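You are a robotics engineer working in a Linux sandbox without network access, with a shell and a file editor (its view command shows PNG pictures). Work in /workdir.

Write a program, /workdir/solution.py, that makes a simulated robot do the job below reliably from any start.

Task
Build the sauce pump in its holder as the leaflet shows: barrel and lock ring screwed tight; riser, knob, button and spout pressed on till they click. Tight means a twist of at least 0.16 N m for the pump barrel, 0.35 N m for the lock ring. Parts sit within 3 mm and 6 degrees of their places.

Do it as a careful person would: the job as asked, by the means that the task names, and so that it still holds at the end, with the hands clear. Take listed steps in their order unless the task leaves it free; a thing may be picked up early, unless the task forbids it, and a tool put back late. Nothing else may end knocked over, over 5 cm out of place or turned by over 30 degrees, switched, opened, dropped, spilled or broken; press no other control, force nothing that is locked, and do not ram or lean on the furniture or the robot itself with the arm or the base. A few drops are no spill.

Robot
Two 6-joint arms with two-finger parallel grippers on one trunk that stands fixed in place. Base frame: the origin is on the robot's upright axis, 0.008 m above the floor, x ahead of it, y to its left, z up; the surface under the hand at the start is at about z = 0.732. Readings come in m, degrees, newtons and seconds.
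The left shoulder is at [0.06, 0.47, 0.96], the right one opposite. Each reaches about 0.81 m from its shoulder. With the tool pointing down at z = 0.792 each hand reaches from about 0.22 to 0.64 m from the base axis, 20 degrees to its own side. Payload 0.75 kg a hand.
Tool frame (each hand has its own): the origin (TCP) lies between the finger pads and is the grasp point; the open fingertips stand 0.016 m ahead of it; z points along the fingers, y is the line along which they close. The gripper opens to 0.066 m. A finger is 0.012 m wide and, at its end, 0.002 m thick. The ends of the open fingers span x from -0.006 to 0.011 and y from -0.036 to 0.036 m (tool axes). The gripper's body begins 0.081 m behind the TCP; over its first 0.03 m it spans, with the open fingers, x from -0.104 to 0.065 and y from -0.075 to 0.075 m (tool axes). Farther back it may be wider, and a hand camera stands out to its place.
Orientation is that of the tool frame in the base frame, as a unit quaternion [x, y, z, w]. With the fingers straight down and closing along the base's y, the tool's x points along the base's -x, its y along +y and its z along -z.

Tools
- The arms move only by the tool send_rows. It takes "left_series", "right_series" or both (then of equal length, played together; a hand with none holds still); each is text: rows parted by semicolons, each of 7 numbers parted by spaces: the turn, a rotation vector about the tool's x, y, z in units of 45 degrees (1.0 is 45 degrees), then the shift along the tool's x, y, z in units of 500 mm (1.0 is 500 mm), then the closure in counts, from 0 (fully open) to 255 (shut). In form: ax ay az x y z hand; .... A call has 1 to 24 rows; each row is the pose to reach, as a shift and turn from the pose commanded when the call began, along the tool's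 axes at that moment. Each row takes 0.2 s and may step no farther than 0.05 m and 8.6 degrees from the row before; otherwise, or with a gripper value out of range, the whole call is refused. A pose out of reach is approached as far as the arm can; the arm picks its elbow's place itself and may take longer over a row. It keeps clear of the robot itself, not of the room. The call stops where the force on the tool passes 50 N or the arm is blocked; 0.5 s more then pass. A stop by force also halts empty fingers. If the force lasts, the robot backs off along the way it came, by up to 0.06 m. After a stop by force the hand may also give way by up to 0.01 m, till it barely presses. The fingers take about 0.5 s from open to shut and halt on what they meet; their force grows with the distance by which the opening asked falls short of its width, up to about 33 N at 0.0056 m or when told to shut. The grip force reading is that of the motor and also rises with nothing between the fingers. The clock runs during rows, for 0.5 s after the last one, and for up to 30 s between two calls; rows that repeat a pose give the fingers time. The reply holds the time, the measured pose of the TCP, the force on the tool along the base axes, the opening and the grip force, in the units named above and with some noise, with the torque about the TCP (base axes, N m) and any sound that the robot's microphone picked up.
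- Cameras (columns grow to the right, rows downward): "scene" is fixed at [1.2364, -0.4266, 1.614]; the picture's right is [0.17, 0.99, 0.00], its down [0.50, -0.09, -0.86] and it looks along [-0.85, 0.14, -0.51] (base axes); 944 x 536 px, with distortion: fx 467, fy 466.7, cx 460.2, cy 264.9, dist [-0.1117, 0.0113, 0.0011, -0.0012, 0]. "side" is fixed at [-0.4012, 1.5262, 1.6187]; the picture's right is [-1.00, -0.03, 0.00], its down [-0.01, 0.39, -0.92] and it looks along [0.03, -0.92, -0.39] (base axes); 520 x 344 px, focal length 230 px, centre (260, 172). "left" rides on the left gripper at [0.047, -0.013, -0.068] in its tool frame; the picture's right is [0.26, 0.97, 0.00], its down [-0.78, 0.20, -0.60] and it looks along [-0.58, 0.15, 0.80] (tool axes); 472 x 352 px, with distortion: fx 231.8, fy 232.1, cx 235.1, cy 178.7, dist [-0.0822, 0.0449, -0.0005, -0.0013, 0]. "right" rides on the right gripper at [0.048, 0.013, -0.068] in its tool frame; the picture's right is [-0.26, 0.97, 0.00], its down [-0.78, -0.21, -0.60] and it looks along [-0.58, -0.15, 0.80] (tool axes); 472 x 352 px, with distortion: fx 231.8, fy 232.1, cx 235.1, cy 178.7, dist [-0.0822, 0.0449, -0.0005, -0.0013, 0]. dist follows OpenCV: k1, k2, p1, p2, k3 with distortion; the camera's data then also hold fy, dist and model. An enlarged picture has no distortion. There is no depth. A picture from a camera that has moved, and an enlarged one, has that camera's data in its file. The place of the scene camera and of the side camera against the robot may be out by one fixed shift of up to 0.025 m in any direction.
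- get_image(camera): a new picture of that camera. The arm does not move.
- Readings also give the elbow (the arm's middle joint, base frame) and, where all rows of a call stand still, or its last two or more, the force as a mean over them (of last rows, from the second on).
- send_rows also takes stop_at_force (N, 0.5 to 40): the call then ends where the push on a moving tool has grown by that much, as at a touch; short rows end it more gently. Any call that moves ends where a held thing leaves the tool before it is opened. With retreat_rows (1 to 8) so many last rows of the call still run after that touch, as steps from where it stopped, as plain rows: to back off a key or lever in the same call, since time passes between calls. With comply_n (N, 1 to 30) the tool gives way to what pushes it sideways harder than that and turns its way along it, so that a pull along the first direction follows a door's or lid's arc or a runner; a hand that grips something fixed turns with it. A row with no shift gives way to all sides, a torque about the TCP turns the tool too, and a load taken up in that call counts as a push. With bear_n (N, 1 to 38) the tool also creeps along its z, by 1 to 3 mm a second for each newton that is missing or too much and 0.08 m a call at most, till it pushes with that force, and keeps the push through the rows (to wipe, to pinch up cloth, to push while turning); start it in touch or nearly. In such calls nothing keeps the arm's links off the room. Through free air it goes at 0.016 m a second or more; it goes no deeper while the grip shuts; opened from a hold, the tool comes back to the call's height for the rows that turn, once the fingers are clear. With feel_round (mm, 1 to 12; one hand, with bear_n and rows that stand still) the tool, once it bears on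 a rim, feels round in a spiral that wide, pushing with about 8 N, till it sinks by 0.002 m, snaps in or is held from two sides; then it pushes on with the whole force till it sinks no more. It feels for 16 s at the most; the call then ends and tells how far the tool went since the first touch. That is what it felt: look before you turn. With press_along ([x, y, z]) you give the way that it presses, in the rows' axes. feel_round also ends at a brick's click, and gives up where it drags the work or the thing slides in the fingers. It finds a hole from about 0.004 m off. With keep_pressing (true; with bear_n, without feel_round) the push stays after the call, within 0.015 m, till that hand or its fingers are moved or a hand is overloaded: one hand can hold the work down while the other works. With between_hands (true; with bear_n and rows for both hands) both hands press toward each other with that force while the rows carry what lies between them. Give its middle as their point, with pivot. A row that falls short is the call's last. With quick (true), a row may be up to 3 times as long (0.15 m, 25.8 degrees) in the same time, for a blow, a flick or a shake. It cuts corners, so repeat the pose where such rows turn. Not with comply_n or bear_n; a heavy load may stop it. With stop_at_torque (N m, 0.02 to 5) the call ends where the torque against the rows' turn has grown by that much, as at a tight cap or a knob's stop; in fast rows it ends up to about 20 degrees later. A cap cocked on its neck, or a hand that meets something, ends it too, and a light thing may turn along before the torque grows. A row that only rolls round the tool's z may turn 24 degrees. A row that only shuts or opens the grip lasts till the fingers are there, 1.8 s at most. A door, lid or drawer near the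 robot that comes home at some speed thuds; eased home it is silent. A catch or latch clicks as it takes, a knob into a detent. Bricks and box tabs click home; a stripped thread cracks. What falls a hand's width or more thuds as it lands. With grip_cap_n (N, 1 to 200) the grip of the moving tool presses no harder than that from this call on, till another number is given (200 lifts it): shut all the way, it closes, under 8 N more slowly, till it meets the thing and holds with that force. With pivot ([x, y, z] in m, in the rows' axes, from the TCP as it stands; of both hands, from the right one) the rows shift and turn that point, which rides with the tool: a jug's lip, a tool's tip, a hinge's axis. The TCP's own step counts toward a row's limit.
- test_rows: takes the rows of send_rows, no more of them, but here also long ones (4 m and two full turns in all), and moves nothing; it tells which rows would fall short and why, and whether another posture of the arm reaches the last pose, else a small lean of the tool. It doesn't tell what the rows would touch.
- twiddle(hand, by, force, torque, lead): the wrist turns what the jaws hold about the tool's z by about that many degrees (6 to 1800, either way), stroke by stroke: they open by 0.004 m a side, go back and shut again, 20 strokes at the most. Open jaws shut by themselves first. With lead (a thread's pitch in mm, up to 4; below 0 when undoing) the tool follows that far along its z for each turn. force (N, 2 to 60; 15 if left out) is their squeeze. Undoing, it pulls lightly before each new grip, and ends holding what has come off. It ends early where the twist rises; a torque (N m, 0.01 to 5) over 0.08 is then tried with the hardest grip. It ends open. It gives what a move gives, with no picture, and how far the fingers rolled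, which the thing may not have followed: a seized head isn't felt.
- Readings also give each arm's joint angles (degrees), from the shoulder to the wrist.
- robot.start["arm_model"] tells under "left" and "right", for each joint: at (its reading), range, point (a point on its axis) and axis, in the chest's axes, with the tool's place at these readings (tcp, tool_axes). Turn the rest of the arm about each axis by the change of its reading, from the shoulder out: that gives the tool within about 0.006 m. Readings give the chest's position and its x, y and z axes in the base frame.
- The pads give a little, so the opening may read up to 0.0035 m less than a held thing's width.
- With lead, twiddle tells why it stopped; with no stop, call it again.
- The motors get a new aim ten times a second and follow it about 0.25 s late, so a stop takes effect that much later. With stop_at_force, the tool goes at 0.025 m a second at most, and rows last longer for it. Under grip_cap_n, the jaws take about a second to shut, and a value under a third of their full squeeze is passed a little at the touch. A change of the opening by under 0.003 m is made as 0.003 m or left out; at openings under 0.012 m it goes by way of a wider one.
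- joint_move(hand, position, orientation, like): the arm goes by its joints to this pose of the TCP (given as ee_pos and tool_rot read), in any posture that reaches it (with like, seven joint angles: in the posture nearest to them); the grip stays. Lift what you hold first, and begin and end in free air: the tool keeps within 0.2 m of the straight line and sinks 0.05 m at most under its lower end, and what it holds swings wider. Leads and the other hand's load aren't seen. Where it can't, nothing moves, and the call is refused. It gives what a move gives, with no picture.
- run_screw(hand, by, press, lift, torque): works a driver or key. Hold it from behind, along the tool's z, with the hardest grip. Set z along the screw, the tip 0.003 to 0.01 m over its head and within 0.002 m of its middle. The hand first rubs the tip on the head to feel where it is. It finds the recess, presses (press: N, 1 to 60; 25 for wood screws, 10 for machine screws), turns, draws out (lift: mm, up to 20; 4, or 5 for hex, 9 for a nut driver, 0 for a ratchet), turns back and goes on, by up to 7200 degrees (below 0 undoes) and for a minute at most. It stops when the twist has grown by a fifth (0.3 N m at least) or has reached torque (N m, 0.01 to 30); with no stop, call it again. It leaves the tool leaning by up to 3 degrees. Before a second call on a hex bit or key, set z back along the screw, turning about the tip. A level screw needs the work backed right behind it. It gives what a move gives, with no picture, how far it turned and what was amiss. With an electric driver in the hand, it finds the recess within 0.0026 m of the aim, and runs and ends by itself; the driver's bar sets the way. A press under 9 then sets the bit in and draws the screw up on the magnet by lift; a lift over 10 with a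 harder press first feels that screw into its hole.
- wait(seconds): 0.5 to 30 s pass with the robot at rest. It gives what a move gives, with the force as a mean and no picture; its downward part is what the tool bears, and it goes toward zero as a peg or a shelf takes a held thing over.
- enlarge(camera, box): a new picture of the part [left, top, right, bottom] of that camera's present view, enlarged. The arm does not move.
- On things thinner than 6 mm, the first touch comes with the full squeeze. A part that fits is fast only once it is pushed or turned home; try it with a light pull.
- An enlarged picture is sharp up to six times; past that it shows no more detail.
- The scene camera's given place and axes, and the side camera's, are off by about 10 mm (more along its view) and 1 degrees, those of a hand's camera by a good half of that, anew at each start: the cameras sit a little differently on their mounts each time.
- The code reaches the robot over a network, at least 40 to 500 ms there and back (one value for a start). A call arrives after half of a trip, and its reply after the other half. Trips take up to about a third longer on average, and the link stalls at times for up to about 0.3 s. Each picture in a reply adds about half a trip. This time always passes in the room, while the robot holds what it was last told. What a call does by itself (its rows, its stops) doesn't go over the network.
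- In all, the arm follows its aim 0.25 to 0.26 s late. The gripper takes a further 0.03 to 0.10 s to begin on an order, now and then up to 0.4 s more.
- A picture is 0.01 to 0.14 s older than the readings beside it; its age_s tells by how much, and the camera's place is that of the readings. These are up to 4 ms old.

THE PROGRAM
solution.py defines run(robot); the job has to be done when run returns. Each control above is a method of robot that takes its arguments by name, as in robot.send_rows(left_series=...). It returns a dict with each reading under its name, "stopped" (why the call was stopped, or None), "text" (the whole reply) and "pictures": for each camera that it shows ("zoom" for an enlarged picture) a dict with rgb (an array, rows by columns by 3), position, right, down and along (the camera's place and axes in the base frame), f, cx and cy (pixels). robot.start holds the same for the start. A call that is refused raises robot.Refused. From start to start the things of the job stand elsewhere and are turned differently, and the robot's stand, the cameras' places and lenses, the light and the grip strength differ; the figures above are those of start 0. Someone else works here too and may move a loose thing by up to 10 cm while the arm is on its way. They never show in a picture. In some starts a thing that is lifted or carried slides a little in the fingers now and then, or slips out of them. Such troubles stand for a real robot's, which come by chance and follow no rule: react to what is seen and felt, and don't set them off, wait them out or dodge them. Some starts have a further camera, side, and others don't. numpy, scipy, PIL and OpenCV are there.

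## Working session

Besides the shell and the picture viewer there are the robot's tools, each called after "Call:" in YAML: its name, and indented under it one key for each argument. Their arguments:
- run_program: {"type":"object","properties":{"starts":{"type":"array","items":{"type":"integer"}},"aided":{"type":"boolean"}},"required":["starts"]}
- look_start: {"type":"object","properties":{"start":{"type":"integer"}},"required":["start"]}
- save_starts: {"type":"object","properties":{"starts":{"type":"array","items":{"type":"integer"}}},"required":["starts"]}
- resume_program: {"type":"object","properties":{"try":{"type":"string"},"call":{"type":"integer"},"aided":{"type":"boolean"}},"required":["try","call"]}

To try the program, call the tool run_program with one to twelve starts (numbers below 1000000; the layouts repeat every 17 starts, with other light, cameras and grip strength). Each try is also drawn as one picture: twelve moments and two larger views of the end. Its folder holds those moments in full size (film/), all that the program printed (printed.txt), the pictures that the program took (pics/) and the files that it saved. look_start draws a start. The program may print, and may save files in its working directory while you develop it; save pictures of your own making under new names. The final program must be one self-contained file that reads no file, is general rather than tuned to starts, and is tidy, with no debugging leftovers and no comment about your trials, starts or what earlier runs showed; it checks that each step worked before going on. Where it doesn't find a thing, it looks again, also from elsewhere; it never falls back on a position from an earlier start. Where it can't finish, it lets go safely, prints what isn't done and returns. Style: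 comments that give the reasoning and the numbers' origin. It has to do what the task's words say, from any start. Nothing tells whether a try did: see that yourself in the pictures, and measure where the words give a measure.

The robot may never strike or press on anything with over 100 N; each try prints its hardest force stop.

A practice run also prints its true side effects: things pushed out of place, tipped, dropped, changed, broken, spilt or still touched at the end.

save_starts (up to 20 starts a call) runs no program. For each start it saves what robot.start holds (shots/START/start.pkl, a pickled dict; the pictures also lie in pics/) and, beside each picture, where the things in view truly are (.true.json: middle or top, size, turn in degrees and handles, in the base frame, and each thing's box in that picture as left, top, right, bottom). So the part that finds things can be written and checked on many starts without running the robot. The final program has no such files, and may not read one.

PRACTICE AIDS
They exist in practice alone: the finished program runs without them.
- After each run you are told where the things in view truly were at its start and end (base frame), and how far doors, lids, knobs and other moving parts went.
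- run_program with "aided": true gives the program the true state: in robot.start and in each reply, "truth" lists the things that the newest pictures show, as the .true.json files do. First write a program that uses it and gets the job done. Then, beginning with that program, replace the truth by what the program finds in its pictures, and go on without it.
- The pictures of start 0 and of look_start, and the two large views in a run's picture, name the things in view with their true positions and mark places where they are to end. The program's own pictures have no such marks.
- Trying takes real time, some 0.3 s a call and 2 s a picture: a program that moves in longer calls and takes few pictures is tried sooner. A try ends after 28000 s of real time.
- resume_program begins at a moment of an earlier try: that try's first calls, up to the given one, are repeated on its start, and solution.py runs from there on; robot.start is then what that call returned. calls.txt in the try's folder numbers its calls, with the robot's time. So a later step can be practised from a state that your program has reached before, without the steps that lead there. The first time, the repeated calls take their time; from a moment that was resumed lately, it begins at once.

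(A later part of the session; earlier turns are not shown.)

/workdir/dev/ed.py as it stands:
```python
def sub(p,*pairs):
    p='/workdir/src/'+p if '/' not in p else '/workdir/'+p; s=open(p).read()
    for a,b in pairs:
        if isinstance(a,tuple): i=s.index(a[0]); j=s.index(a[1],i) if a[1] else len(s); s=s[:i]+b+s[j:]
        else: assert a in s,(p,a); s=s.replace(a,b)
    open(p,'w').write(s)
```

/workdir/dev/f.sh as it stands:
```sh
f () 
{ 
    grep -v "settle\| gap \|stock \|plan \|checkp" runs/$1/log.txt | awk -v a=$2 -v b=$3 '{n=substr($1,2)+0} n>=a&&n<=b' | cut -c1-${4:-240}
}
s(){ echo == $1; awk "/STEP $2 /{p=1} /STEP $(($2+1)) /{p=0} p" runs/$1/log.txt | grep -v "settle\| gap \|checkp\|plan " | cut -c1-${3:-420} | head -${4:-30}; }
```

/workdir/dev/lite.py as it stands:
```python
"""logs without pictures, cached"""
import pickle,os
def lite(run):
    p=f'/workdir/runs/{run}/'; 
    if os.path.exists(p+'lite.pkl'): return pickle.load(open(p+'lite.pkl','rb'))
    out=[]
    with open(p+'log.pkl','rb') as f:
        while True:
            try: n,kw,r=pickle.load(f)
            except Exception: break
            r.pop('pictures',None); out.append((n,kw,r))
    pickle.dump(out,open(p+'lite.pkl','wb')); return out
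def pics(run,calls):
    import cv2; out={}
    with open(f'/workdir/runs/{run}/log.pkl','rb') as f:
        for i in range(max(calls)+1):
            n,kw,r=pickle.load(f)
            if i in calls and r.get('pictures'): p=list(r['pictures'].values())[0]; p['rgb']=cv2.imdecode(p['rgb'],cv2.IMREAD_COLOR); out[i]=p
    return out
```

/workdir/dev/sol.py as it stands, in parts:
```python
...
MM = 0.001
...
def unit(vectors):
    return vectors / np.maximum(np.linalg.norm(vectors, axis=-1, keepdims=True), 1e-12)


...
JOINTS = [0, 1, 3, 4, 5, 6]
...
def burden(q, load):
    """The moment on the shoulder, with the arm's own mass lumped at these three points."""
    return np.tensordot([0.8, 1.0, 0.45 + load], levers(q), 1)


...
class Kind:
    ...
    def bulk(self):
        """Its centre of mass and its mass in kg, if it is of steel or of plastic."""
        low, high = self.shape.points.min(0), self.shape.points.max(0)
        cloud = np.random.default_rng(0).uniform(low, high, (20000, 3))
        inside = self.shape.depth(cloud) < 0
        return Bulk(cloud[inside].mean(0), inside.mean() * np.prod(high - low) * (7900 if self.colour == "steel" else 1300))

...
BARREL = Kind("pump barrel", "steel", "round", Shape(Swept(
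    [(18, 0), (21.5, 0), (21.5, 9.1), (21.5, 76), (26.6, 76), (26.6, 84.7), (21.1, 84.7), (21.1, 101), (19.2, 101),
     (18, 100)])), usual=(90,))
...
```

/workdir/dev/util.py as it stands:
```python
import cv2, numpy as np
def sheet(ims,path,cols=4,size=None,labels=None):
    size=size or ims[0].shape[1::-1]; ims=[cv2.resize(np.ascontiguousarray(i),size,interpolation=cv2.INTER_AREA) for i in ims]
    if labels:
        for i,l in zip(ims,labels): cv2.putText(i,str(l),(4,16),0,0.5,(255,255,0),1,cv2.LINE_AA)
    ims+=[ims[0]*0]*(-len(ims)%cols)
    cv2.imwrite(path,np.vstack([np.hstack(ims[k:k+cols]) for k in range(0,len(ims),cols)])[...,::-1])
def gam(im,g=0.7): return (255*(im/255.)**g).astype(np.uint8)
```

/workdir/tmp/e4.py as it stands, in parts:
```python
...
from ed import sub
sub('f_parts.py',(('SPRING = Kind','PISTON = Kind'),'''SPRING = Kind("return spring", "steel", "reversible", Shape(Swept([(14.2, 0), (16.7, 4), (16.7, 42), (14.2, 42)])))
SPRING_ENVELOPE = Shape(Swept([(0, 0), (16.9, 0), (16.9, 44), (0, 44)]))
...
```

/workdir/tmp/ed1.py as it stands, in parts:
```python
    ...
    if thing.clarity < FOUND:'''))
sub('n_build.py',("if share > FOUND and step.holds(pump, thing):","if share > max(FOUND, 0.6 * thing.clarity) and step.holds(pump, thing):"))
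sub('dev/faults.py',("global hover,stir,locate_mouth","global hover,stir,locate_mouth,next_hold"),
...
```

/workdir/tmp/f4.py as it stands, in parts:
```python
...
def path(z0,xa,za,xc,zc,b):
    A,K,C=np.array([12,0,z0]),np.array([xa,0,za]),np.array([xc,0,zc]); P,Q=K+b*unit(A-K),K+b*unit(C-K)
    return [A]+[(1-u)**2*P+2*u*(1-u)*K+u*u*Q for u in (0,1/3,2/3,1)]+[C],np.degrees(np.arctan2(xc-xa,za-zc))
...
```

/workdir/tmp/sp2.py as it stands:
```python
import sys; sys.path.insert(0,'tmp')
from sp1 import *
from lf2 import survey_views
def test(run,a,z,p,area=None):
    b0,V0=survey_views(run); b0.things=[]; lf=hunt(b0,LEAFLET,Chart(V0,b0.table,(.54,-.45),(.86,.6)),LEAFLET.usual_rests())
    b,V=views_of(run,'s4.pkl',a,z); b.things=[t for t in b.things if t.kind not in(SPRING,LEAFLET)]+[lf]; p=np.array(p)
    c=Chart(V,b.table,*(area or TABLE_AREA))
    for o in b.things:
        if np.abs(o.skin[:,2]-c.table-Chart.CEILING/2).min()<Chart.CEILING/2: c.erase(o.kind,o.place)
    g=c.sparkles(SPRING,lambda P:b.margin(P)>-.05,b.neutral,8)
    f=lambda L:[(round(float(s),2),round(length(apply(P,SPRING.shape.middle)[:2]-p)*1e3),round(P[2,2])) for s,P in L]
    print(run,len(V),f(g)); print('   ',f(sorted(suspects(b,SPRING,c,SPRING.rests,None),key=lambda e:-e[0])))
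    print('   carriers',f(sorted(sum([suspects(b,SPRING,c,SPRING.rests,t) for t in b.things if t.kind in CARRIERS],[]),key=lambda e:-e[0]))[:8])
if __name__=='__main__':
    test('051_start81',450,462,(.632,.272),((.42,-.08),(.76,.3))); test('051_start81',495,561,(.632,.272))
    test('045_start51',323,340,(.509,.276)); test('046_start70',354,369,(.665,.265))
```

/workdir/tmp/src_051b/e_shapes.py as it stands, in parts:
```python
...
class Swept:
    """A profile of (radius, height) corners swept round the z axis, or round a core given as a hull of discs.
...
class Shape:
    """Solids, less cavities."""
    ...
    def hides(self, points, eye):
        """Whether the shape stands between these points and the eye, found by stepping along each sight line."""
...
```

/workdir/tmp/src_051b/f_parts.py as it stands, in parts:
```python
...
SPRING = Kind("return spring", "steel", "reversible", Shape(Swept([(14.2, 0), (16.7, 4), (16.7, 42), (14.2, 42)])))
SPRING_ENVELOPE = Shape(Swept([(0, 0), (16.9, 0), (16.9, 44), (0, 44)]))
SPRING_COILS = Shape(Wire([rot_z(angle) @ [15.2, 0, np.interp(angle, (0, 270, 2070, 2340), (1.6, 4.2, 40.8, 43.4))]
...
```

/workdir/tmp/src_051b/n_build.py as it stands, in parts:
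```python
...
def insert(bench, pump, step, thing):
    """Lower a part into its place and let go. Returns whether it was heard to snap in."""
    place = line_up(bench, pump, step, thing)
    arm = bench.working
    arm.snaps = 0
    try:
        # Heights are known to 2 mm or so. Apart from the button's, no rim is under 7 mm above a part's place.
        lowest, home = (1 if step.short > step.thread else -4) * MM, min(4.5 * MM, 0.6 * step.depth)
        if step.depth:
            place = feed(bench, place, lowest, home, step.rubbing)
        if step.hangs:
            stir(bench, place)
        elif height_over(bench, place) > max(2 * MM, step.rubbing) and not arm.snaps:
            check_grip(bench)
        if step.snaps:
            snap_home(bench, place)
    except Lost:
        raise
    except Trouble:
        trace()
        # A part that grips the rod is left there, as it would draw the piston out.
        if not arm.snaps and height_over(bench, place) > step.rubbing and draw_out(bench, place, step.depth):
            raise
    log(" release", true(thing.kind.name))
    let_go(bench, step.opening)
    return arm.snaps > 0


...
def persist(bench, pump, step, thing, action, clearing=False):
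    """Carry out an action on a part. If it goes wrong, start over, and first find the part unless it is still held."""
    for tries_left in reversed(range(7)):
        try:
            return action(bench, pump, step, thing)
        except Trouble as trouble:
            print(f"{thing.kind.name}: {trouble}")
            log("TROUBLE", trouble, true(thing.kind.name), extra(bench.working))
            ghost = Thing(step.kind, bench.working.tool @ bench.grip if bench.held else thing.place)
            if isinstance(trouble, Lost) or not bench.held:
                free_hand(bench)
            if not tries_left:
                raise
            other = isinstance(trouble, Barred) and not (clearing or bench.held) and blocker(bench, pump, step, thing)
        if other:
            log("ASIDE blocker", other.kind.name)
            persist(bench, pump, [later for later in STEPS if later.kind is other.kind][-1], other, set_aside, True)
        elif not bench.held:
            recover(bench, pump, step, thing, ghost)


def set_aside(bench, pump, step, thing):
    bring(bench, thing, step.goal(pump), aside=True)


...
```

```bash
cd /workdir && export OMP_NUM_THREADS=1 && cat >> src/e_shapes.py <<'E'


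class Silhouette(Shape):
    """A shape of which only the lines count that have the background on one side."""

    def lines(self, eye, step):
        points, tangents = super().lines(eye, step)
        aside = 0.5 * MM * unit(np.cross(points - eye, tangents))
        inner = np.all([self.hides(eye + 3 * (points + side * aside - eye), eye) for side in (-1, 1)], axis=0)
        return points[~inner], tangents[~inner]
E
cat > tmp/e1.py <<'E'
import sys; sys.path.insert(0,'dev')
from ed import *
sub('f_parts.py',('SPRING_ENVELOPE = Shape(Swept([(0, 0), (16.9, 0), (16.9, 44), (0, 44)]))','SPRING_ENVELOPE = Silhouette(Swept([(13.3, 1), (15.2, -0.2), (17, 1), (17, 44), (15.2, 45.2), (13.3, 44)]))'))
sub('n_build.py',('''        # Heights are known to 2 mm or so. Apart from the button's, no rim is under 7 mm above a part's place.
        lowest, home = (1 if step.short > step.thread else -4) * MM, min(4.5 * MM, 0.6 * step.depth)
''','''        # Heights are known to 2 mm or so. Apart from the button's, no rim is under 7 mm above a part's place.
        # What is let drop the last part of its way has but one rim to pass.
        lowest, home = (1 * MM, 0.6 * step.depth) if step.short > step.thread else (-4 * MM, min(4.5 * MM, 0.6 * step.depth))
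'''),('''        try:
            return action(bench, pump, step, thing)
''','''        try:
            if bench.held and tries_left == 3:
                # A new grip is rid of any error in how the old one was measured.
                set_aside(bench, pump, step, thing)
            return action(bench, pump, step, thing)
'''))
E
python3 tmp/e1.py; dev/go.sh; python3 tmp/sp2.py | cut -c1-150
```

```text
faults:
051_start81 5 [(0.26, 6, 0), (0.06, 289, 0), (0.04, 355, 0), (0.03, 227, 0), (0.03, 167, 0), (0.01, 183, 0), (0.01, 114, 0), (0.01, 221, 0)]
    [(0.67, 6, 0), (0.63, 3, 0), (0.6, 7, 0), (0.57, 5, 0), (0.2, 300, 0), (0.16, 289, 0), (0.15, 356, 0), (0.15, 226, 0), (0.14, 233, 0), (0.13, 115,
   carriers [(0.25, 243, 0), (0.23, 244, 0), (0.18, 270, 0), (0.18, 280, 0), (0.17, 276, 0), (0.14, 255, 0), (0.12, 253, 0), (0.07, 324, 0)]
051_start81 32 [(0.17, 3, 0), (0.16, 254, 0), (0.09, 222, 0), (0.09, 273, 0), (0.07, 221, 0), (0.06, 208, 0), (0.06, 1070, 0), (0.05, 179, 0)]
    [(0.53, 4, 0), (0.25, 228, 0), (0.23, 1048, 0), (0.23, 249, 0), (0.21, 733, 0), (0.18, 721, 0), (0.17, 216, 0), (0.17, 724, 0), (0.16, 278, 0), (0
   carriers [(0.23, 760, 1), (0.22, 503, 0), (0.21, 506, 0), (0.21, 493, 0), (0.21, 496, 0), (0.2, 494, 0), (0.2, 483, 0), (0.2, 511, 0)]
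045_start51 5 [(0.33, 3, 0), (0.08, 381, 0), (0.07, 378, 0), (0.05, 146, 0), (0.02, 160, 0), (0.02, 270, 0), (0.02, 212, 0), (0.02, 380, 0)]
    [(0.66, 3, 0), (0.29, 385, 0), (0.27, 82, 0), (0.27, 71, 0), (0.24, 102, 0), (0.24, 85, 0), (0.19, 391, 0), (0.18, 147, 0), (0.16, 270, 0), (0.15,
   carriers [(0.18, 255, 0), (0.17, 386, 0), (0.14, 234, 0), (0.13, 385, 0), (0.13, 391, 0), (0.12, 388, 0), (0.12, 220, 0), (0.11, 388, 0)]
046_start70 5 [(0.35, 8, 0), (0.2, 349, 0), (0.19, 495, 0), (0.18, 472, 0), (0.18, 499, 0), (0.16, 382, 0), (0.15, 453, 0), (0.09, 517, 0)]
    [(0.68, 6, 0), (0.6, 6, 0), (0.57, 4, 0), (0.53, 3, 0), (0.26, 347, 0), (0.22, 377, 0), (0.22, 209, 0), (0.21, 482, 0), (0.17, 506, 0), (0.16, 449
   carriers [(0.14, 394, 0), (0.13, 214, 0), (0.13, 218, 0), (0.13, 327, 1), (0.13, 191, 0), (0.12, 341, 0), (0.12, 220, 0), (0.12, 328, 0)]
```

Call:
run_program:
  starts: [100,104,81,110,111,112,113,114,115,116]
  aided: true

```text
start 100: the program ran to its end; ended at 718 s after 287 calls; force stops 0; side effects: sp barrel is still touched; picture: runs/054_start100/film.png
truly, at the start (base frame, m): valve block middle [0.444, 0.127, 0.758], turned -175.0 degrees; valve ball middle [0.651, -0.158, 0.749], turned -8.0 degrees; valve ball middle [0.611, -0.076, 0.749], turned -56.0 degrees; return spring middle [0.645, 0.198, 0.764], turned 157.0 degrees; piston middle [0.487, 0.265, 0.794], turned 12.0 degrees; rod guide middle [0.548, 0.155, 0.753], turned -95.0 degrees; pump lid middle [0.399, -0.253, 0.748], turned -82.0 degrees; portion ring middle [0.475, -0.402, 0.746], turned 26.0 degrees; portion ring middle [0.324, -0.535, 0.746], turned -85.0 degrees; pump barrel middle [0.334, -0.046, 0.766], turned -61.0 degrees; riser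 pipe middle [0.359, -0.453, 0.756], turned 18.0 degrees; lock ring middle [0.621, 0.068, 0.752], turned -95.0 degrees; pump knob middle [0.57, -0.163, 0.753], turned -141.0 degrees; colour button middle [0.389, -0.372, 0.749], turned 69.0 degrees; spout middle [0.645, -0.308, 0.754], turned -111.0 degrees; drying board middle [0.594, -0.325, 0.752], turned -78.0 degrees
truly, at the end (base frame, m): valve block middle [0.495, -0.048, 0.763], turned -92.0 degrees; valve ball middle [0.497, -0.019, 0.766], turned 63.0 degrees; valve ball middle [0.494, -0.085, 0.766], turned -13.0 degrees; return spring middle [0.594, 0.135, 0.764], turned 157.0 degrees; piston middle [0.487, 0.265, 0.794], turned 12.0 degrees; rod guide middle [0.548, 0.155, 0.753], turned -95.0 degrees; pump lid middle [0.399, -0.253, 0.748], turned -82.0 degrees; pump barrel middle [0.461, -0.018, 0.864], turned 112.0 degrees; riser pipe middle [0.359, -0.453, 0.756], turned 18.0 degrees; lock ring middle [0.621, 0.068, 0.752], turned -95.0 degrees; pump knob middle [0.57, -0.163, 0.753], turned -141.0 degrees; spout middle [0.645, -0.308, 0.754], turned -111.0 degrees; pump leaflet middle [0.783, 0.091, 0.874], turned -91.0 degrees; drying board middle [0.594, -0.325, 0.752], turned -78.0 degrees
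pump barrel: the arm met something
pump barrel: the arm met something
pump barrel: the arm met something
pump barrel: it has shifted in the fingers
pump barrel: the arm met something
pump barrel: the arm met something
pump barrel: the arm met something
STOP 3 Trouble('the arm met something')

start 104: the program ran to its end; ended at 2230 s after 957 calls; force stops 0; side effects: none; picture: runs/054_start104/film.png
truly, at the start (base frame, m): valve block middle [0.341, 0.457, 0.759], turned 86.0 degrees; valve ball middle [0.342, -0.36, 0.75], turned -137.0 degrees; valve ball middle [0.553, 0.07, 0.75], turned -60.0 degrees; return spring middle [0.595, 0.205, 0.764], turned -46.0 degrees; piston middle [0.454, 0.339, 0.795], turned 13.0 degrees; rod guide middle [0.312, 0.204, 0.754], turned -73.0 degrees; pump lid middle [0.384, -0.109, 0.749], turned 178.0 degrees; portion ring middle [0.244, -0.194, 0.746], turned -87.0 degrees; portion ring middle [0.427, -0.216, 0.746], turned 175.0 degrees; pump barrel middle [0.333, 0.092, 0.767], turned 69.0 degrees; riser pipe middle [0.357, -0.293, 0.756], turned -10.0 degrees; lock ring middle [0.508, 0.262, 0.753], turned -152.0 degrees; pump knob middle [0.642, -0.217, 0.753], turned 58.0 degrees; colour button middle [0.634, -0.133, 0.749], turned -15.0 degrees; spout middle [0.508, -0.389, 0.751], turned -5.0 degrees; drying board middle [0.525, -0.159, 0.753], turned -90.0 degrees
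truly, at the end (base frame, m): valve block middle [0.452, 0.104, 0.764], turned -91.0 degrees; rod guide middle [0.453, 0.132, 0.872], turned 130.0 degrees; pump lid middle [0.453, 0.111, 0.861], turned -92.0 degrees; pump barrel middle [0.453, 0.132, 0.819], turned -149.0 degrees; riser pipe middle [0.452, 0.066, 0.823], turned -92.0 degrees; lock ring middle [0.453, 0.132, 0.868], turned -35.0 degrees; pump knob middle [0.454, 0.132, 0.92], turned 31.0 degrees; colour button middle [0.454, 0.132, 0.934], turned -172.0 degrees; spout middle [0.452, 0.045, 0.878], turned -90.0 degrees; ham rose middle [0.357, -0.537, 0.754], turned -108.0 degrees; ham rose middle [0.422, -0.536, 0.754], turned 107.0 degrees; artichoke quarter middle [0.357, -0.666, 0.752], turned -99.0 degrees; ham dish middle [0.422, -0.538, 0.749], turned -90.0 degrees; artichoke quarter middle [0.421, -0.668, 0.752], turned 77.0 degrees; ham rose middle [0.487, -0.536, 0.754], turned -81.0 degrees; artichoke dish middle [0.421, -0.668, 0.749], turned -90.0 degrees
lock ring: it has shifted in the fingers

start 81: the program ran to its end; ended at 2053 s after 998 calls; force stops 0; side effects: none; picture: runs/054_start81/film.png
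truly, at the start (base frame, m): valve block middle [0.452, 0.2, 0.751], turned -169.0 degrees; valve ball middle [0.425, -0.382, 0.742], turned 129.0 degrees; valve ball middle [0.578, -0.154, 0.742], turned -141.0 degrees; return spring middle [0.594, 0.105, 0.757], turned 54.0 degrees; piston middle [0.411, 0.401, 0.787], turned -79.0 degrees; rod guide middle [0.4, 0.307, 0.746], turned 29.0 degrees; pump lid middle [0.398, -0.226, 0.741], turned -102.0 degrees; portion ring middle [0.311, -0.104, 0.739], turned -99.0 degrees; portion ring middle [0.366, -0.429, 0.739], turned -78.0 degrees; pump barrel middle [0.65, 0.274, 0.759], turned 9.0 degrees; riser pipe middle [0.426, -0.046, 0.752], turned 179.0 degrees; lock ring middle [0.628, -0.047, 0.745], turned 125.0 degrees; pump knob middle [0.274, -0.348, 0.746], turned 116.0 degrees; colour button middle [0.372, -0.506, 0.742], turned 109.0 degrees; spout middle [0.58, -0.263, 0.752], turned -76.0 degrees; drying board middle [0.559, -0.297, 0.745], turned -84.0 degrees
truly, at the end (base frame, m): valve block middle [0.494, -0.023, 0.756], turned -96.0 degrees; return spring middle [0.497, 0.005, 0.784], turned 50.0 degrees; piston middle [0.498, 0.006, 0.859], turned 120.0 degrees; rod guide middle [0.498, 0.006, 0.864], turned -74.0 degrees; pump lid middle [0.494, -0.016, 0.853], turned -95.0 degrees; portion ring middle [0.498, 0.006, 0.881], turned -135.0 degrees; portion ring middle [0.498, 0.006, 0.89], turned 31.0 degrees; pump barrel middle [0.497, 0.005, 0.812], turned 99.0 degrees; riser pipe middle [0.49, -0.061, 0.816], turned 151.0 degrees; lock ring middle [0.497, 0.005, 0.86], turned -93.0 degrees; pump knob middle [0.497, 0.006, 0.913], turned -64.0 degrees; colour button middle [0.497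, 0.006, 0.927], turned -102.0 degrees; spout middle [0.487, -0.082, 0.87], turned -96.0 degrees; ham rose middle [0.353, -0.657, 0.746], turned -112.0 degrees; ham rose middle [0.418, -0.66, 0.746], turned 103.0 degrees; ham dish middle [0.417, -0.663, 0.741], turned -95.0 degrees
valve block: it slipped out of the fingers
riser pipe: it has shifted in the fingers
spout: it is no longer there

start 110: the program ran to its end; ended at 2385 s after 1035 calls; force stops 0; side effects: none; picture: runs/054_start110/film.png
truly, at the start (base frame, m): valve block middle [0.308, 0.053, 0.75], turned 79.0 degrees; valve ball middle [0.375, -0.371, 0.747], turned -39.0 degrees; return spring middle [0.547, 0.17, 0.755], turned -98.0 degrees; piston middle [0.507, 0.092, 0.786], turned 20.0 degrees; rod guide middle [0.409, 0.174, 0.745], turned -103.0 degrees; pump lid middle [0.368, -0.253, 0.74], turned 88.0 degrees; portion ring middle [0.486, -0.393, 0.737], turned -99.0 degrees; portion ring middle [0.375, -0.371, 0.737], turned -77.0 degrees; pump barrel middle [0.412, 0.091, 0.758], turned -168.0 degrees; riser pipe middle [0.713, -0.286, 0.748], turned -154.0 degrees; lock ring middle [0.627, 0.016, 0.744], turned 146.0 degrees; pump knob middle [0.647, -0.1, 0.744], turned 60.0 degrees; colour button middle [0.478, -0.472, 0.74], turned -101.0 degrees; spout middle [0.517, -0.328, 0.743], turned -60.0 degrees; drying board middle [0.594, -0.308, 0.744], turned -88.0 degrees
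truly, at the end (base frame, m): valve block middle [0.512, -0.046, 0.755], turned -90.0 degrees; return spring middle [0.511, -0.019, 0.782], turned -60.0 degrees; piston middle [0.511, -0.019, 0.858], turned -31.0 degrees; pump lid middle [0.512, -0.04, 0.852], turned -90.0 degrees; pump barrel middle [0.511, -0.018, 0.81], turned -165.0 degrees; riser pipe middle [0.512, -0.084, 0.814], turned -59.0 degrees; lock ring middle [0.511, -0.018, 0.859], turned -105.0 degrees; pump knob middle [0.511, -0.019, 0.911], turned -125.0 degrees; colour button middle [0.511, -0.019, 0.925], turned -122.0 degrees; spout middle [0.512, -0.105, 0.869], turned -90.0 degrees; ham rose middle [0.441, -0.692, 0.745], turned -105.0 degrees; ham rose middle [0.505, -0.688, 0.745], turned 110.0 degrees
valve ball: the fingers missed it
pump lid: it has shifted in the fingers

start 111: the program ran to its end; ended at 2118 s after 808 calls; force stops 0; side effects: none; picture: runs/054_start111/film.png
truly, at the start (base frame, m): valve block middle [0.328, -0.08, 0.748], turned -172.0 degrees; valve ball middle [0.577, -0.362, 0.747], turned 154.0 degrees; return spring middle [0.357, 0.1, 0.754], turned -36.0 degrees; piston middle [0.288, 0.053, 0.784], turned -24.0 degrees; rod guide middle [0.297, 0.182, 0.743], turned 175.0 degrees; pump lid middle [0.353, -0.29, 0.738], turned -145.0 degrees; portion ring middle [0.533, -0.207, 0.736], turned -99.0 degrees; portion ring middle [0.3, -0.473, 0.736], turned -168.0 degrees; pump barrel middle [0.475, 0.288, 0.756], turned -96.0 degrees; riser pipe middle [0.463, -0.079, 0.754], turned 168.0 degrees; lock ring middle [0.555, 0.155, 0.742], turned 112.0 degrees; pump knob middle [0.634, -0.393, 0.743], turned -158.0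 degrees; colour button middle [0.669, -0.296, 0.739], turned 88.0 degrees; spout middle [0.42, -0.48, 0.741], turned -135.0 degrees; drying board middle [0.543, -0.388, 0.742], turned -87.0 degrees
truly, at the end (base frame, m): valve block middle [0.46, -0.08, 0.753], turned -91.0 degrees; pump lid middle [0.46, -0.074, 0.85], turned -92.0 degrees; portion ring middle [0.461, -0.051, 0.887], turned 80.0 degrees; pump barrel middle [0.46, -0.052, 0.809], turned 89.0 degrees; riser pipe middle [0.459, -0.118, 0.813], turned -19.0 degrees; lock ring middle [0.46, -0.052, 0.857], turned 127.0 degrees; pump knob middle [0.46, -0.051, 0.91], turned -14.0 degrees; colour button middle [0.46, -0.051, 0.924], turned 118.0 degrees; spout middle [0.459, -0.139, 0.867], turned -90.0 degrees; ham rose middle [0.375, -0.723, 0.743], turned -107.0 degrees; ham rose middle [0.44, -0.721, 0.743], turned 108.0 degrees; ham dish middle [0.44, -0.724, 0.738], turned -90.0 degrees
lock ring: it is no longer there

start 112: the program ran to its end; ended at 2006 s after 881 calls; force stops 0; side effects: none; picture: runs/054_start112/film.png
truly, at the start (base frame, m): valve block middle [0.307, -0.087, 0.752], turned 78.0 degrees; valve ball middle [0.362, -0.47, 0.743], turned -161.0 degrees; valve ball middle [0.585, -0.464, 0.751], turned 149.0 degrees; return spring middle [0.379, 0.043, 0.757], turned -23.0 degrees; piston middle [0.451, 0.066, 0.788], turned -131.0 degrees; rod guide middle [0.263, 0.087, 0.747], turned -172.0 degrees; pump lid middle [0.381, -0.355, 0.742], turned 79.0 degrees; portion ring middle [0.329, -0.59, 0.739], turned -146.0 degrees; pump barrel middle [0.374, 0.227, 0.76], turned -160.0 degrees; riser pipe middle [0.431, -0.081,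 0.751], turned -17.0 degrees; lock ring middle [0.579, -0.022, 0.746], turned -62.0 degrees; pump knob middle [0.77, -0.475, 0.746], turned 119.0 degrees; colour button middle [0.358, -0.517, 0.742], turned 115.0 degrees; spout middle [0.574, -0.182, 0.745], turned 126.0 degrees; drying board middle [0.552, -0.472, 0.746], turned -91.0 degrees
truly, at the end (base frame, m): valve block middle [0.46, -0.176, 0.757], turned -89.0 degrees; return spring middle [0.459, -0.148, 0.784], turned -44.0 degrees; piston middle [0.459, -0.148, 0.86], turned 103.0 degrees; rod guide middle [0.459, -0.147, 0.865], turned -130.0 degrees; pump lid middle [0.46, -0.169, 0.854], turned -90.0 degrees; pump barrel middle [0.459, -0.148, 0.812], turned -44.0 degrees; riser pipe middle [0.46, -0.214, 0.816], turned -45.0 degrees; lock ring middle [0.459, -0.148, 0.861], turned -118.0 degrees; pump knob middle [0.459, -0.148, 0.913], turned -160.0 degrees; spout middle [0.46, -0.235, 0.871], turned -90.0 degrees; drying board middle [0.553, -0.472, 0.746], turned -91.0 degrees
spout: it is no longer there

start 113: the program ran to its end; ended at 1910 s after 878 calls; force stops 0; side effects: none; picture: runs/054_start113/film.png
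truly, at the start (base frame, m): valve block middle [0.352, -0.082, 0.749], turned -169.0 degrees; valve ball middle [0.331, -0.46, 0.74], turned 150.0 degrees; return spring middle [0.491, 0.13, 0.755], turned 71.0 degrees; piston middle [0.587, 0.004, 0.785], turned -140.0 degrees; rod guide middle [0.411, 0.163, 0.744], turned 19.0 degrees; pump lid middle [0.394, -0.317, 0.739], turned -139.0 degrees; portion ring middle [0.44, -0.607, 0.737], turned 170.0 degrees; pump barrel middle [0.451, 0.001, 0.758], turned 92.0 degrees; riser pipe middle [0.359, -0.544, 0.747], turned -6.0 degrees; lock ring middle [0.519, 0.239, 0.743], turned 43.0 degrees; pump knob middle [0.639, -0.153, 0.744], turned 115.0 degrees; colour button middle [0.518, -0.489, 0.74], turned 161.0 degrees; spout middle [0.514, -0.683, 0.742], turned -173.0 degrees; drying board middle [0.601, -0.437, 0.743], turned -87.0 degrees
truly, at the end (base frame, m): valve block middle [0.513, -0.177, 0.754], turned -89.0 degrees; return spring middle [0.513, -0.148, 0.782], turned -4.0 degrees; piston middle [0.513, -0.148, 0.857], turned 145.0 degrees; rod guide middle [0.513, -0.148, 0.863], turned 148.0 degrees; pump lid middle [0.513, -0.171, 0.852], turned -88.0 degrees; pump barrel middle [0.512, -0.149, 0.81], turned -75.0 degrees; riser pipe middle [0.513, -0.215, 0.814], turned -74.0 degrees; lock ring middle [0.512, -0.149, 0.859], turned -133.0 degrees; pump knob middle [0.513, -0.148, 0.911], turned -34.0 degrees; spout middle [0.514, -0.236, 0.868], turned -89.0 degrees
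return spring: it is no longer there

start 114: the program ran to its end; ended at 2006 s after 895 calls; force stops 0; side effects: none; picture: runs/054_start114/film.png
truly, at the start (base frame, m): valve block middle [0.353, 0.161, 0.758], turned 91.0 degrees; valve ball middle [0.326, -0.406, 0.749], turned 46.0 degrees; valve ball middle [0.716, -0.363, 0.749], turned -154.0 degrees; return spring middle [0.726, 0.283, 0.763], turned 34.0 degrees; piston middle [0.498, 0.206, 0.794], turned -104.0 degrees; rod guide middle [0.62, 0.101, 0.753], turned -77.0 degrees; pump lid middle [0.404, -0.206, 0.748], turned -93.0 degrees; portion ring middle [0.267, -0.233, 0.745], turned -4.0 degrees; portion ring middle [0.449, -0.461, 0.745], turned -132.0 degrees; pump barrel middle [0.454, 0.103, 0.766], turned -162.0 degrees; riser pipe middle [0.647, -0.067, 0.755], turned -53.0 degrees; lock ring middle [0.344, -0.069, 0.752], turned -98.0 degrees; pump knob middle [0.349, -0.35, 0.752], turned -29.0 degrees; colour button middle [0.544, -0.143, 0.748], turned 54.0 degrees; spout middle [0.264, -0.491, 0.75], turned -156.0 degrees; drying board middle [0.549, -0.291, 0.752], turned -95.0 degrees
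truly, at the end (base frame, m): valve block middle [0.498, -0.02, 0.763], turned -96.0 degrees; valve ball middle [0.493, -0.058, 0.766], turned 86.0 degrees; rod guide middle [0.501, 0.008, 0.871], turned -40.0 degrees; pump lid middle [0.498, -0.013, 0.86], turned -97.0 degrees; portion ring middle [0.502, 0.009, 0.896], turned -177.0 degrees; portion ring middle [0.501, 0.009, 0.887], turned 59.0 degrees; pump barrel middle [0.501, 0.008, 0.818], turned 174.0 degrees; riser pipe middle [0.494, -0.058, 0.822], turned -22.0 degrees; lock ring middle [0.501, 0.008, 0.867], turned -161.0 degrees; pump knob middle [0.501, 0.008, 0.919], turned 70.0 degrees; colour button middle [0.501, 0.008, 0.933], turned 24.0 degrees; spout middle [0.491, -0.079, 0.877], turned -96.0 degrees; ham rose middle [0.35, -0.653, 0.753], turned -112.0 degrees; ham rose middle [0.415, -0.657, 0.753], turned 103.0 degrees; ham dish middle [0.415, -0.66, 0.748], turned -95.0 degrees; ham rose middle [0.48, -0.663, 0.753], turned -86.0 degrees
spout: it is no longer there

start 115: the program ran to its end; ended at 1946 s after 874 calls; force stops 0; side effects: none; picture: runs/054_start115/film.png
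truly, at the start (base frame, m): valve block middle [0.452, 0.2, 0.751], turned -169.0 degrees; valve ball middle [0.425, -0.382, 0.742], turned 129.0 degrees; valve ball middle [0.578, -0.154, 0.742], turned -141.0 degrees; return spring middle [0.594, 0.105, 0.757], turned 54.0 degrees; piston middle [0.411, 0.401, 0.787], turned -79.0 degrees; rod guide middle [0.4, 0.307, 0.746], turned 29.0 degrees; pump lid middle [0.398, -0.226, 0.741], turned -102.0 degrees; portion ring middle [0.311, -0.104, 0.739], turned -99.0 degrees; portion ring middle [0.366, -0.429, 0.739], turned -78.0 degrees; pump barrel middle [0.65, 0.274, 0.759], turned 9.0 degrees; riser pipe middle [0.355, -0.038, 0.749], turned -3.0 degrees; lock ring middle [0.628, -0.047, 0.745], turned 125.0 degrees; pump knob middle [0.274, -0.348, 0.746], turned 116.0 degrees; colour button middle [0.372, -0.506, 0.742], turned 109.0 degrees; spout middle [0.58, -0.263, 0.752], turned -76.0 degrees; drying board middle [0.559, -0.297, 0.745], turned -84.0 degrees
truly, at the end (base frame, m): valve block middle [0.494, -0.023, 0.756], turned -96.0 degrees; return spring middle [0.497, 0.005, 0.784], turned 36.0 degrees; pump lid middle [0.494, -0.016, 0.853], turned -96.0 degrees; portion ring middle [0.497, 0.006, 0.881], turned -156.0 degrees; portion ring middle [0.497, 0.006, 0.89], turned 47.0 degrees; pump barrel middle [0.497, 0.005, 0.812], turned 99.0 degrees; riser pipe middle [0.489, -0.06, 0.816], turned -99.0 degrees; lock ring middle [0.497, 0.005, 0.86], turned 165.0 degrees; pump knob middle [0.497, 0.006, 0.913], turned -65.0 degrees; colour button middle [0.497, 0.006, 0.927], turned -108.0 degrees; spout middle [0.487, -0.081, 0.87], turned -96.0 degrees; ham rose middle [0.353,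 -0.657, 0.746], turned -112.0 degrees; ham rose middle [0.418, -0.66, 0.746], turned 103.0 degrees; ham dish middle [0.417, -0.663, 0.741], turned -95.0 degrees; ham rose middle [0.482, -0.665, 0.746], turned -85.0 degrees; artichoke quarter middle [0.342, -0.785, 0.744], turned -103.0 degrees

start 116: the program ran to its end; ended at 2229 s after 1005 calls; force stops 0; side effects: none; picture: runs/054_start116/film.png
truly, at the start (base frame, m): valve block middle [0.399, 0.376, 0.759], turned -12.0 degrees; valve ball middle [0.586, -0.34, 0.75], turned -35.0 degrees; valve ball middle [0.54, -0.053, 0.758], turned 4.0 degrees; return spring middle [0.547, 0.256, 0.764], turned 8.0 degrees; piston middle [0.446, 0.253, 0.795], turned -152.0 degrees; rod guide middle [0.608, 0.144, 0.754], turned 41.0 degrees; pump lid middle [0.384, -0.12, 0.749], turned 103.0 degrees; portion ring middle [0.357, -0.342, 0.746], turned -86.0 degrees; portion ring middle [0.398, -0.252, 0.746], turned -156.0 degrees; pump barrel middle [0.352, 0.125, 0.767], turned 12.0 degrees; riser pipe middle [0.596, -0.056, 0.762], turned -121.0 degrees; lock ring middle [0.425, 0.482, 0.753], turned 146.0 degrees; pump knob middle [0.324, -0.29, 0.753], turned -83.0 degrees; colour button middle [0.414, -0.299, 0.75], turned -72.0 degrees; spout middle [0.453, 0.042, 0.762], turned 14.0 degrees; pump leaflet middle [0.798, 0.095, 0.875], turned -90.0 degrees
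truly, at the end (base frame, m): valve block middle [0.481, 0.107, 0.764], turned -91.0 degrees; piston middle [0.482, 0.135, 0.867], turned 58.0 degrees; pump lid middle [0.481, 0.113, 0.861], turned -90.0 degrees; pump barrel middle [0.481, 0.135, 0.82], turned -151.0 degrees; riser pipe middle [0.48, 0.069, 0.824], turned -77.0 degrees; lock ring middle [0.481, 0.135, 0.868], turned -128.0 degrees; pump knob middle [0.482, 0.135, 0.921], turned -159.0 degrees; colour button middle [0.482, 0.135, 0.935], turned 20.0 degrees; spout middle [0.48, 0.048, 0.878], turned -91.0 degrees; ham rose middle [0.398, -0.537, 0.754], turned -107.0 degrees; ham rose middle [0.463, -0.535, 0.754], turned 109.0 degrees; artichoke quarter middle [0.399, -0.666, 0.752], turned -98.0 degrees; ham dish middle [0.463, -0.538, 0.749], turned -89.0 degrees; artichoke quarter middle [0.464, -0.667, 0.752], turned 78.0 degrees; ham rose middle [0.528, -0.534, 0.754], turned -80.0 degrees; artichoke dish middle [0.464, -0.668, 0.749], turned -89.0 degrees
spout: it slipped out of the fingers
```

```bash
cd /workdir && export OMP_NUM_THREADS=1; python3 dev/judge.py 054; . dev/f.sh; sed -n '/STEP 3/,$p' runs/054_start100/log.txt | cut -c1-420 | head -70
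```

```text
054_start100 snaps 0 ['pump barrel [-35, 2, 46] t6 y0', 'riser pipe [-135, -367, -66] t87 y0', 'return spring [98, 155, -26] t0 y0', 'piston [-9, 285, -72] t0 y0']
054_start104 snaps 4 []
054_start110 snaps 4 []
054_start111 snaps 4 []
054_start112 snaps 4 []
054_start113 snaps 4 []
054_start114 snaps 4 []
054_start115 snaps 4 []
054_start116 snaps 4 []
054_start81 snaps 4 []
[217] STEP 3 pump barrel
[217] plan pump barrel 3.6
[217] hold right lean 35 [ 0.34 -0.05  0.77] pick [ 67.  61.  53. -27.  90. 134.]
[220]  hover 0.51 [-1.39 -2.13 -0.16] [-0.53  0.97 -0.  ]
[221]   settle [1.88 1.25 0.98]
[222]   settle [-0.23  0.29 -0.48]
[223]  gap 0.0424 0.043
[225]  in hand 0.51 [0.72 0.47 0.01] [0.02 0.4  0.03] 0.0424 [([0.329, -0.054, 0.77], -21.0, 87, [0.739, 0.801])] [0.331, -0.053, 0.769]
[225] plan pump barrel 2.0
[225] hold right lean 50 [ 0.5  -0.02  0.82] goal [34. 50. 72. 64. 44. 83.]
[226] TROUBLE the arm met something [([0.325, -0.063, 0.774], 18.0, 89, [0.743, 0.804])] stopped in row 4 (right hand): the arm was blocked; the commanded pose is now the measured one
[226] plan pump barrel 2.0
[226] hold right lean 50 [ 0.5  -0.02  0.82] goal [34. 50. 72. 64. 44. 83.]
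[227] TROUBLE the arm met something [([0.321, -0.07, 0.78], 33.0, 90, [0.749, 0.81])] stopped in row 6 (right hand): the arm was blocked; the commanded pose is now the measured one
[227] plan pump barrel 2.0
[227] hold right lean 50 [ 0.5  -0.02  0.82] goal [34. 50. 72. 64. 44. 83.]
[228] TROUBLE the arm met something [([0.317, -0.077, 0.791], 40.0, 92, [0.758, 0.825])] stopped in row 6 (right hand): the arm was blocked; the commanded pose is now the measured one
[228] plan pump barrel 6.9
[228] hold right lean 50 [ 0.34 -0.13  0.79] put [35. 54. 70. 36. 92. 39.]
[231]  in hand 0.55 [ 0.02 -0.04  0.02] [ 0.05 -0.06  0.06] 0.0424 [([0.337, -0.125, 0.823], -15.0, 1, [0.771, 0.874])] [0.338, -0.123, 0.822]
[243]  path (2.1 0.8 25.8 F-3) (1.9 0.5 21.6 F-3) (1.8 0.7 17.5 F-3) (2.1 0.8 14.3 F-3) (1.6 0.2 10.6 F-3) (1.2 0.1 6.2 F-3) (1.4 0.2 1.6 F-3) (1.8 0.3 -0.8 F-0) (2.0 0.6 -0.8 F3) (2.1 0.6 -0.9 F2) (2.0 0.6 -0.9 F2) (2.1 0.6 -0.9 F7)
[246] plan pump barrel 1.2
[246] hold right lean 20 [ 0.34 -0.13  0.83] pick [ 57.  37.  81. -12.  77. 146.]
[249]  hover 0.5 [ 2.74 -0.1  -1.05] [-0.11 -0.32  0.  ]
[250]   settle [ 0.01 -0.24 -0.55]
[251]  gap 0.0528 0.0534
[253]  in hand 0.49 [-0.02  0.47 -0.46] [ 0.07  0.21 -0.02] 0.0528 [([0.335, -0.124, 0.823], -16.0, 0, [0.773, 0.874])] [0.337, -0.123, 0.822]
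[253] plan pump barrel 0.9
[253] hold right lean 20 [ 0.5  -0.02  0.86] goal [46. 50. 53.  1. 57. -3.]
[256]  in hand 0.47 [ 0.07 -0.01 -0.05] [ 0.1  -0.12 -0.04] 0.0528 [([0.495, -0.025, 0.843], 118.0, 1, [0.792, 0.894])] [0.496, -0.021, 0.843]
[258]  mouth 0.51 [-0.7   0.54  0.64]
[260]   settle [-0.59 -1.33 -2.13]
[261]   settle [ 0.21 -1.24  0.98]
[262]   settle [-0.01 -0.56 -2.32]
[263]   settle [-0.36  0.7   0.38]
[269]  path (-0.6 0.1 9.8 F-3) (0.4 -0.3 7.2 F-1) (0.4 -0.2 7.3 F-0) (0.1 -0.4 7.2 F-1) (0.8 0.7 7.5 F1) (0.8 0.7 7.5 F3)
[273]  in hand 0.5 [ 0.49 -0.06 -0.2 ] [-0.44 -3.98  0.16] 0.0525 [([0.498, -0.018, 0.83], 119.0, 5, [0.777, 0.883])] [0.499, -0.015, 0.83]
[273]  path (1.7 1.0 7.8 F1) (1.5 0.1 7.5 F-1) (1.7 2.3 7.7 F1)
[275] TROUBLE it has shifted in the fingers [([0.495, -0.021, 0.848], 120.0, 4, [0.795, 0.9])] 
[275] plan pump barrel 0.9
[275] hold right lean 20 [ 0.5  -0.02  0.86] goal [46. 50. 52.  1. 58. -3.]
[277]  in hand 0.47 [ 0.6  -0.06 -0.15] [-0.63 -4.87  0.23] 0.0525 [([0.497, -0.019, 0.846], 120.0, 4, [0.793, 0.899])] [0.498, -0.016, 0.845]
[277] plan pump barrel 1.8
[277] hold right lean 15 [ 0.5  -0.02  0.86] goal [46. 55. 42. -0. 68. -2.]
[279]  in hand 0.5 [-0.02  0.    0.  ] [ 0.05 -0.05 -0.01] 0.0525 [([0.498, -0.02, 0.86], 120.0, 1, [0.809, 0.911])] [0.499, -0.017, 0.86]
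[280] TROUBLE the arm met something [([0.506, -0.039, 0.841], 120.0, 1, [0.791, 0.892])] stopped in row 8 (right hand): the arm was blocked; the commanded pose is now the measured one
[280] plan pump barrel 1.8
[280] hold right lean 15 [ 0.5  -0.02  0.86] goal [46. 55. 42.  0. 68. -2.]
[282]  in hand 0.49 [ 0.05  0.   -0.07] [ 0.07  0.01 -0.02] 0.0525 [([0.495, -0.018, 0.857], 119.0, 0, [0.806, 0.908])] [0.496, -0.015, 0.857]
[283] TROUBLE the arm met something [([0.471, -0.007, 0.836], 119.0, 2, [0.785, 0.888])] stopped in row 10 (right hand): the arm was blocked; the commanded pose is now the measured one
[283] plan pump barrel 1.8
[283] hold right lean 15 [ 0.5  -0.02  0.86] goal [46. 55. 42.  0. 68. -2.]
[285]  in hand 0.5 [ 0.04  0.03 -0.04] [-0.05 -0.01  0.01] 0.0525 [([0.5, -0.019, 0.859], 120.0, 1, [0.808, 0.91])] [0.5, -0.016, 0.859]
[286] TROUBLE the arm met something [([0.473, -0.01, 0.832], 119.0, 2, [0.781, 0.884])] stopped in row 9 (right hand): the arm was blocked; the commanded pose is now the measured one
[286] Traceback (most recent call last):
  File "solution.py", line 2692, in run
    log('STEP',k,STEPS[k].kind.name); carry_out(b,b.pump,STEPS[k]); checkpoint(b,f's{k}')
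                                      ~~~~~~~~~^^^^^^^^^^^^^^^^^^^
  File "solution.py", line 2608, in carry_out
    snapped = persist(bench, pump, step, thing, set_in)
  File "solution.py", line 2538, in persist
    return action(bench, pump, step, thing)
  File "solution.py", line 2563, in set_in
    snapped = insert(bench, pump, step, thing)
  File "solution.py", line 2352, in insert
    place = line_up(bench, pump, step, thing)
  File "solution.py", line 2344, in line_up
    arm, place = bench.working, locate_mouth(bench, pump, step) @ place
                                ~~~~~~~~~~~~^^^^^^^^^^^^^^^^^^^
  File "<string>", line 34, in locate_mouth
```

```bash
cd /workdir && export OMP_NUM_THREADS=1 && cat dev/lite.py; grep -n "HEAVY\|burden" src/*.py | cut -c1-190; cat > tmp/hv.py <<'E'
import sys; sys.path.insert(0,'dev')
from off import *
from lite import lite
L=lite(sys.argv[1]); a,z=int(sys.argv[2]),int(sys.argv[3])
print(BARREL.bulk.mass)
for k in range(a,z+1):
    n,kw,r=L[k]
    if n!='send_rows': continue
    h=[x for x in kw if x.endswith('series')][0][:-7]
    q=np.array(r[h+'_joint angles'])[JOINTS]
    print(k,h,kw[h+'_series'].count(';')+1,q,'B',round(burden(np.radians(q),BARREL.bulk.mass),3),r[h+'_ft_force'],r[h+'_moment'],(r['stopped'] or '')[:17])
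E
python3 tmp/hv.py 054_start100 217 290
```

```text
"""logs without pictures, cached"""
import pickle,os
def lite(run):
    p=f'/workdir/runs/{run}/'; 
    if os.path.exists(p+'lite.pkl'): return pickle.load(open(p+'lite.pkl','rb'))
    out=[]
    with open(p+'log.pkl','rb') as f:
        while True:
            try: n,kw,r=pickle.load(f)
            except Exception: break
            r.pop('pictures',None); out.append((n,kw,r))
    pickle.dump(out,open(p+'lite.pkl','wb')); return out
def pics(run,calls):
    import cv2; out={}
    with open(f'/workdir/runs/{run}/log.pkl','rb') as f:
        for i in range(max(calls)+1):
            n,kw,r=pickle.load(f)
            if i in calls and r.get('pictures'): p=list(r['pictures'].values())[0]; p['rgb']=cv2.imdecode(p['rgb'],cv2.IMREAD_COLOR); out[i]=p
    return out
src/b_arm.py:15:HEAVY = 1.3  # kg m: from this moment on the shoulder's motor lifts only slowly, and from about 1.45 not at all
src/b_arm.py:26:def burden(q, load):
src/b_arm.py:193:            pace = np.radians(max(18 * (HEAVY - burden(q, self.load)), 0.35))
src/l_plan.py:103:        total = cost + strain(q).max(0) + 6 * ramp(burden(q[0], kind.bulk.mass), HEAVY - 0.05, HEAVY + 0.15) ** 2
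src/m_handle.py:99:        if arm.tool[2, 3] - start[2, 3] > 0.4 * lift or burden(arm.q, arm.load) < HEAVY:
0.3998258118583011Traceback (most recent call last):
  File "/workdir/tmp/hv.py", line 11, in <module>
    print(k,h,kw[h+'_series'].count(';')+1,q,'B',round(burden(np.radians(q),BARREL.bulk.mass),3),r[h+'_ft_force'],r[h+'_moment'],(r['stopped'] or '')[:17])
                                                 ~~~~~^^^^^^^^^^^^^^^^^^^^^^^^^^^^^^^^^^^^^^^^^^
TypeError: type numpy.ndarray doesn't define __round__ method
```

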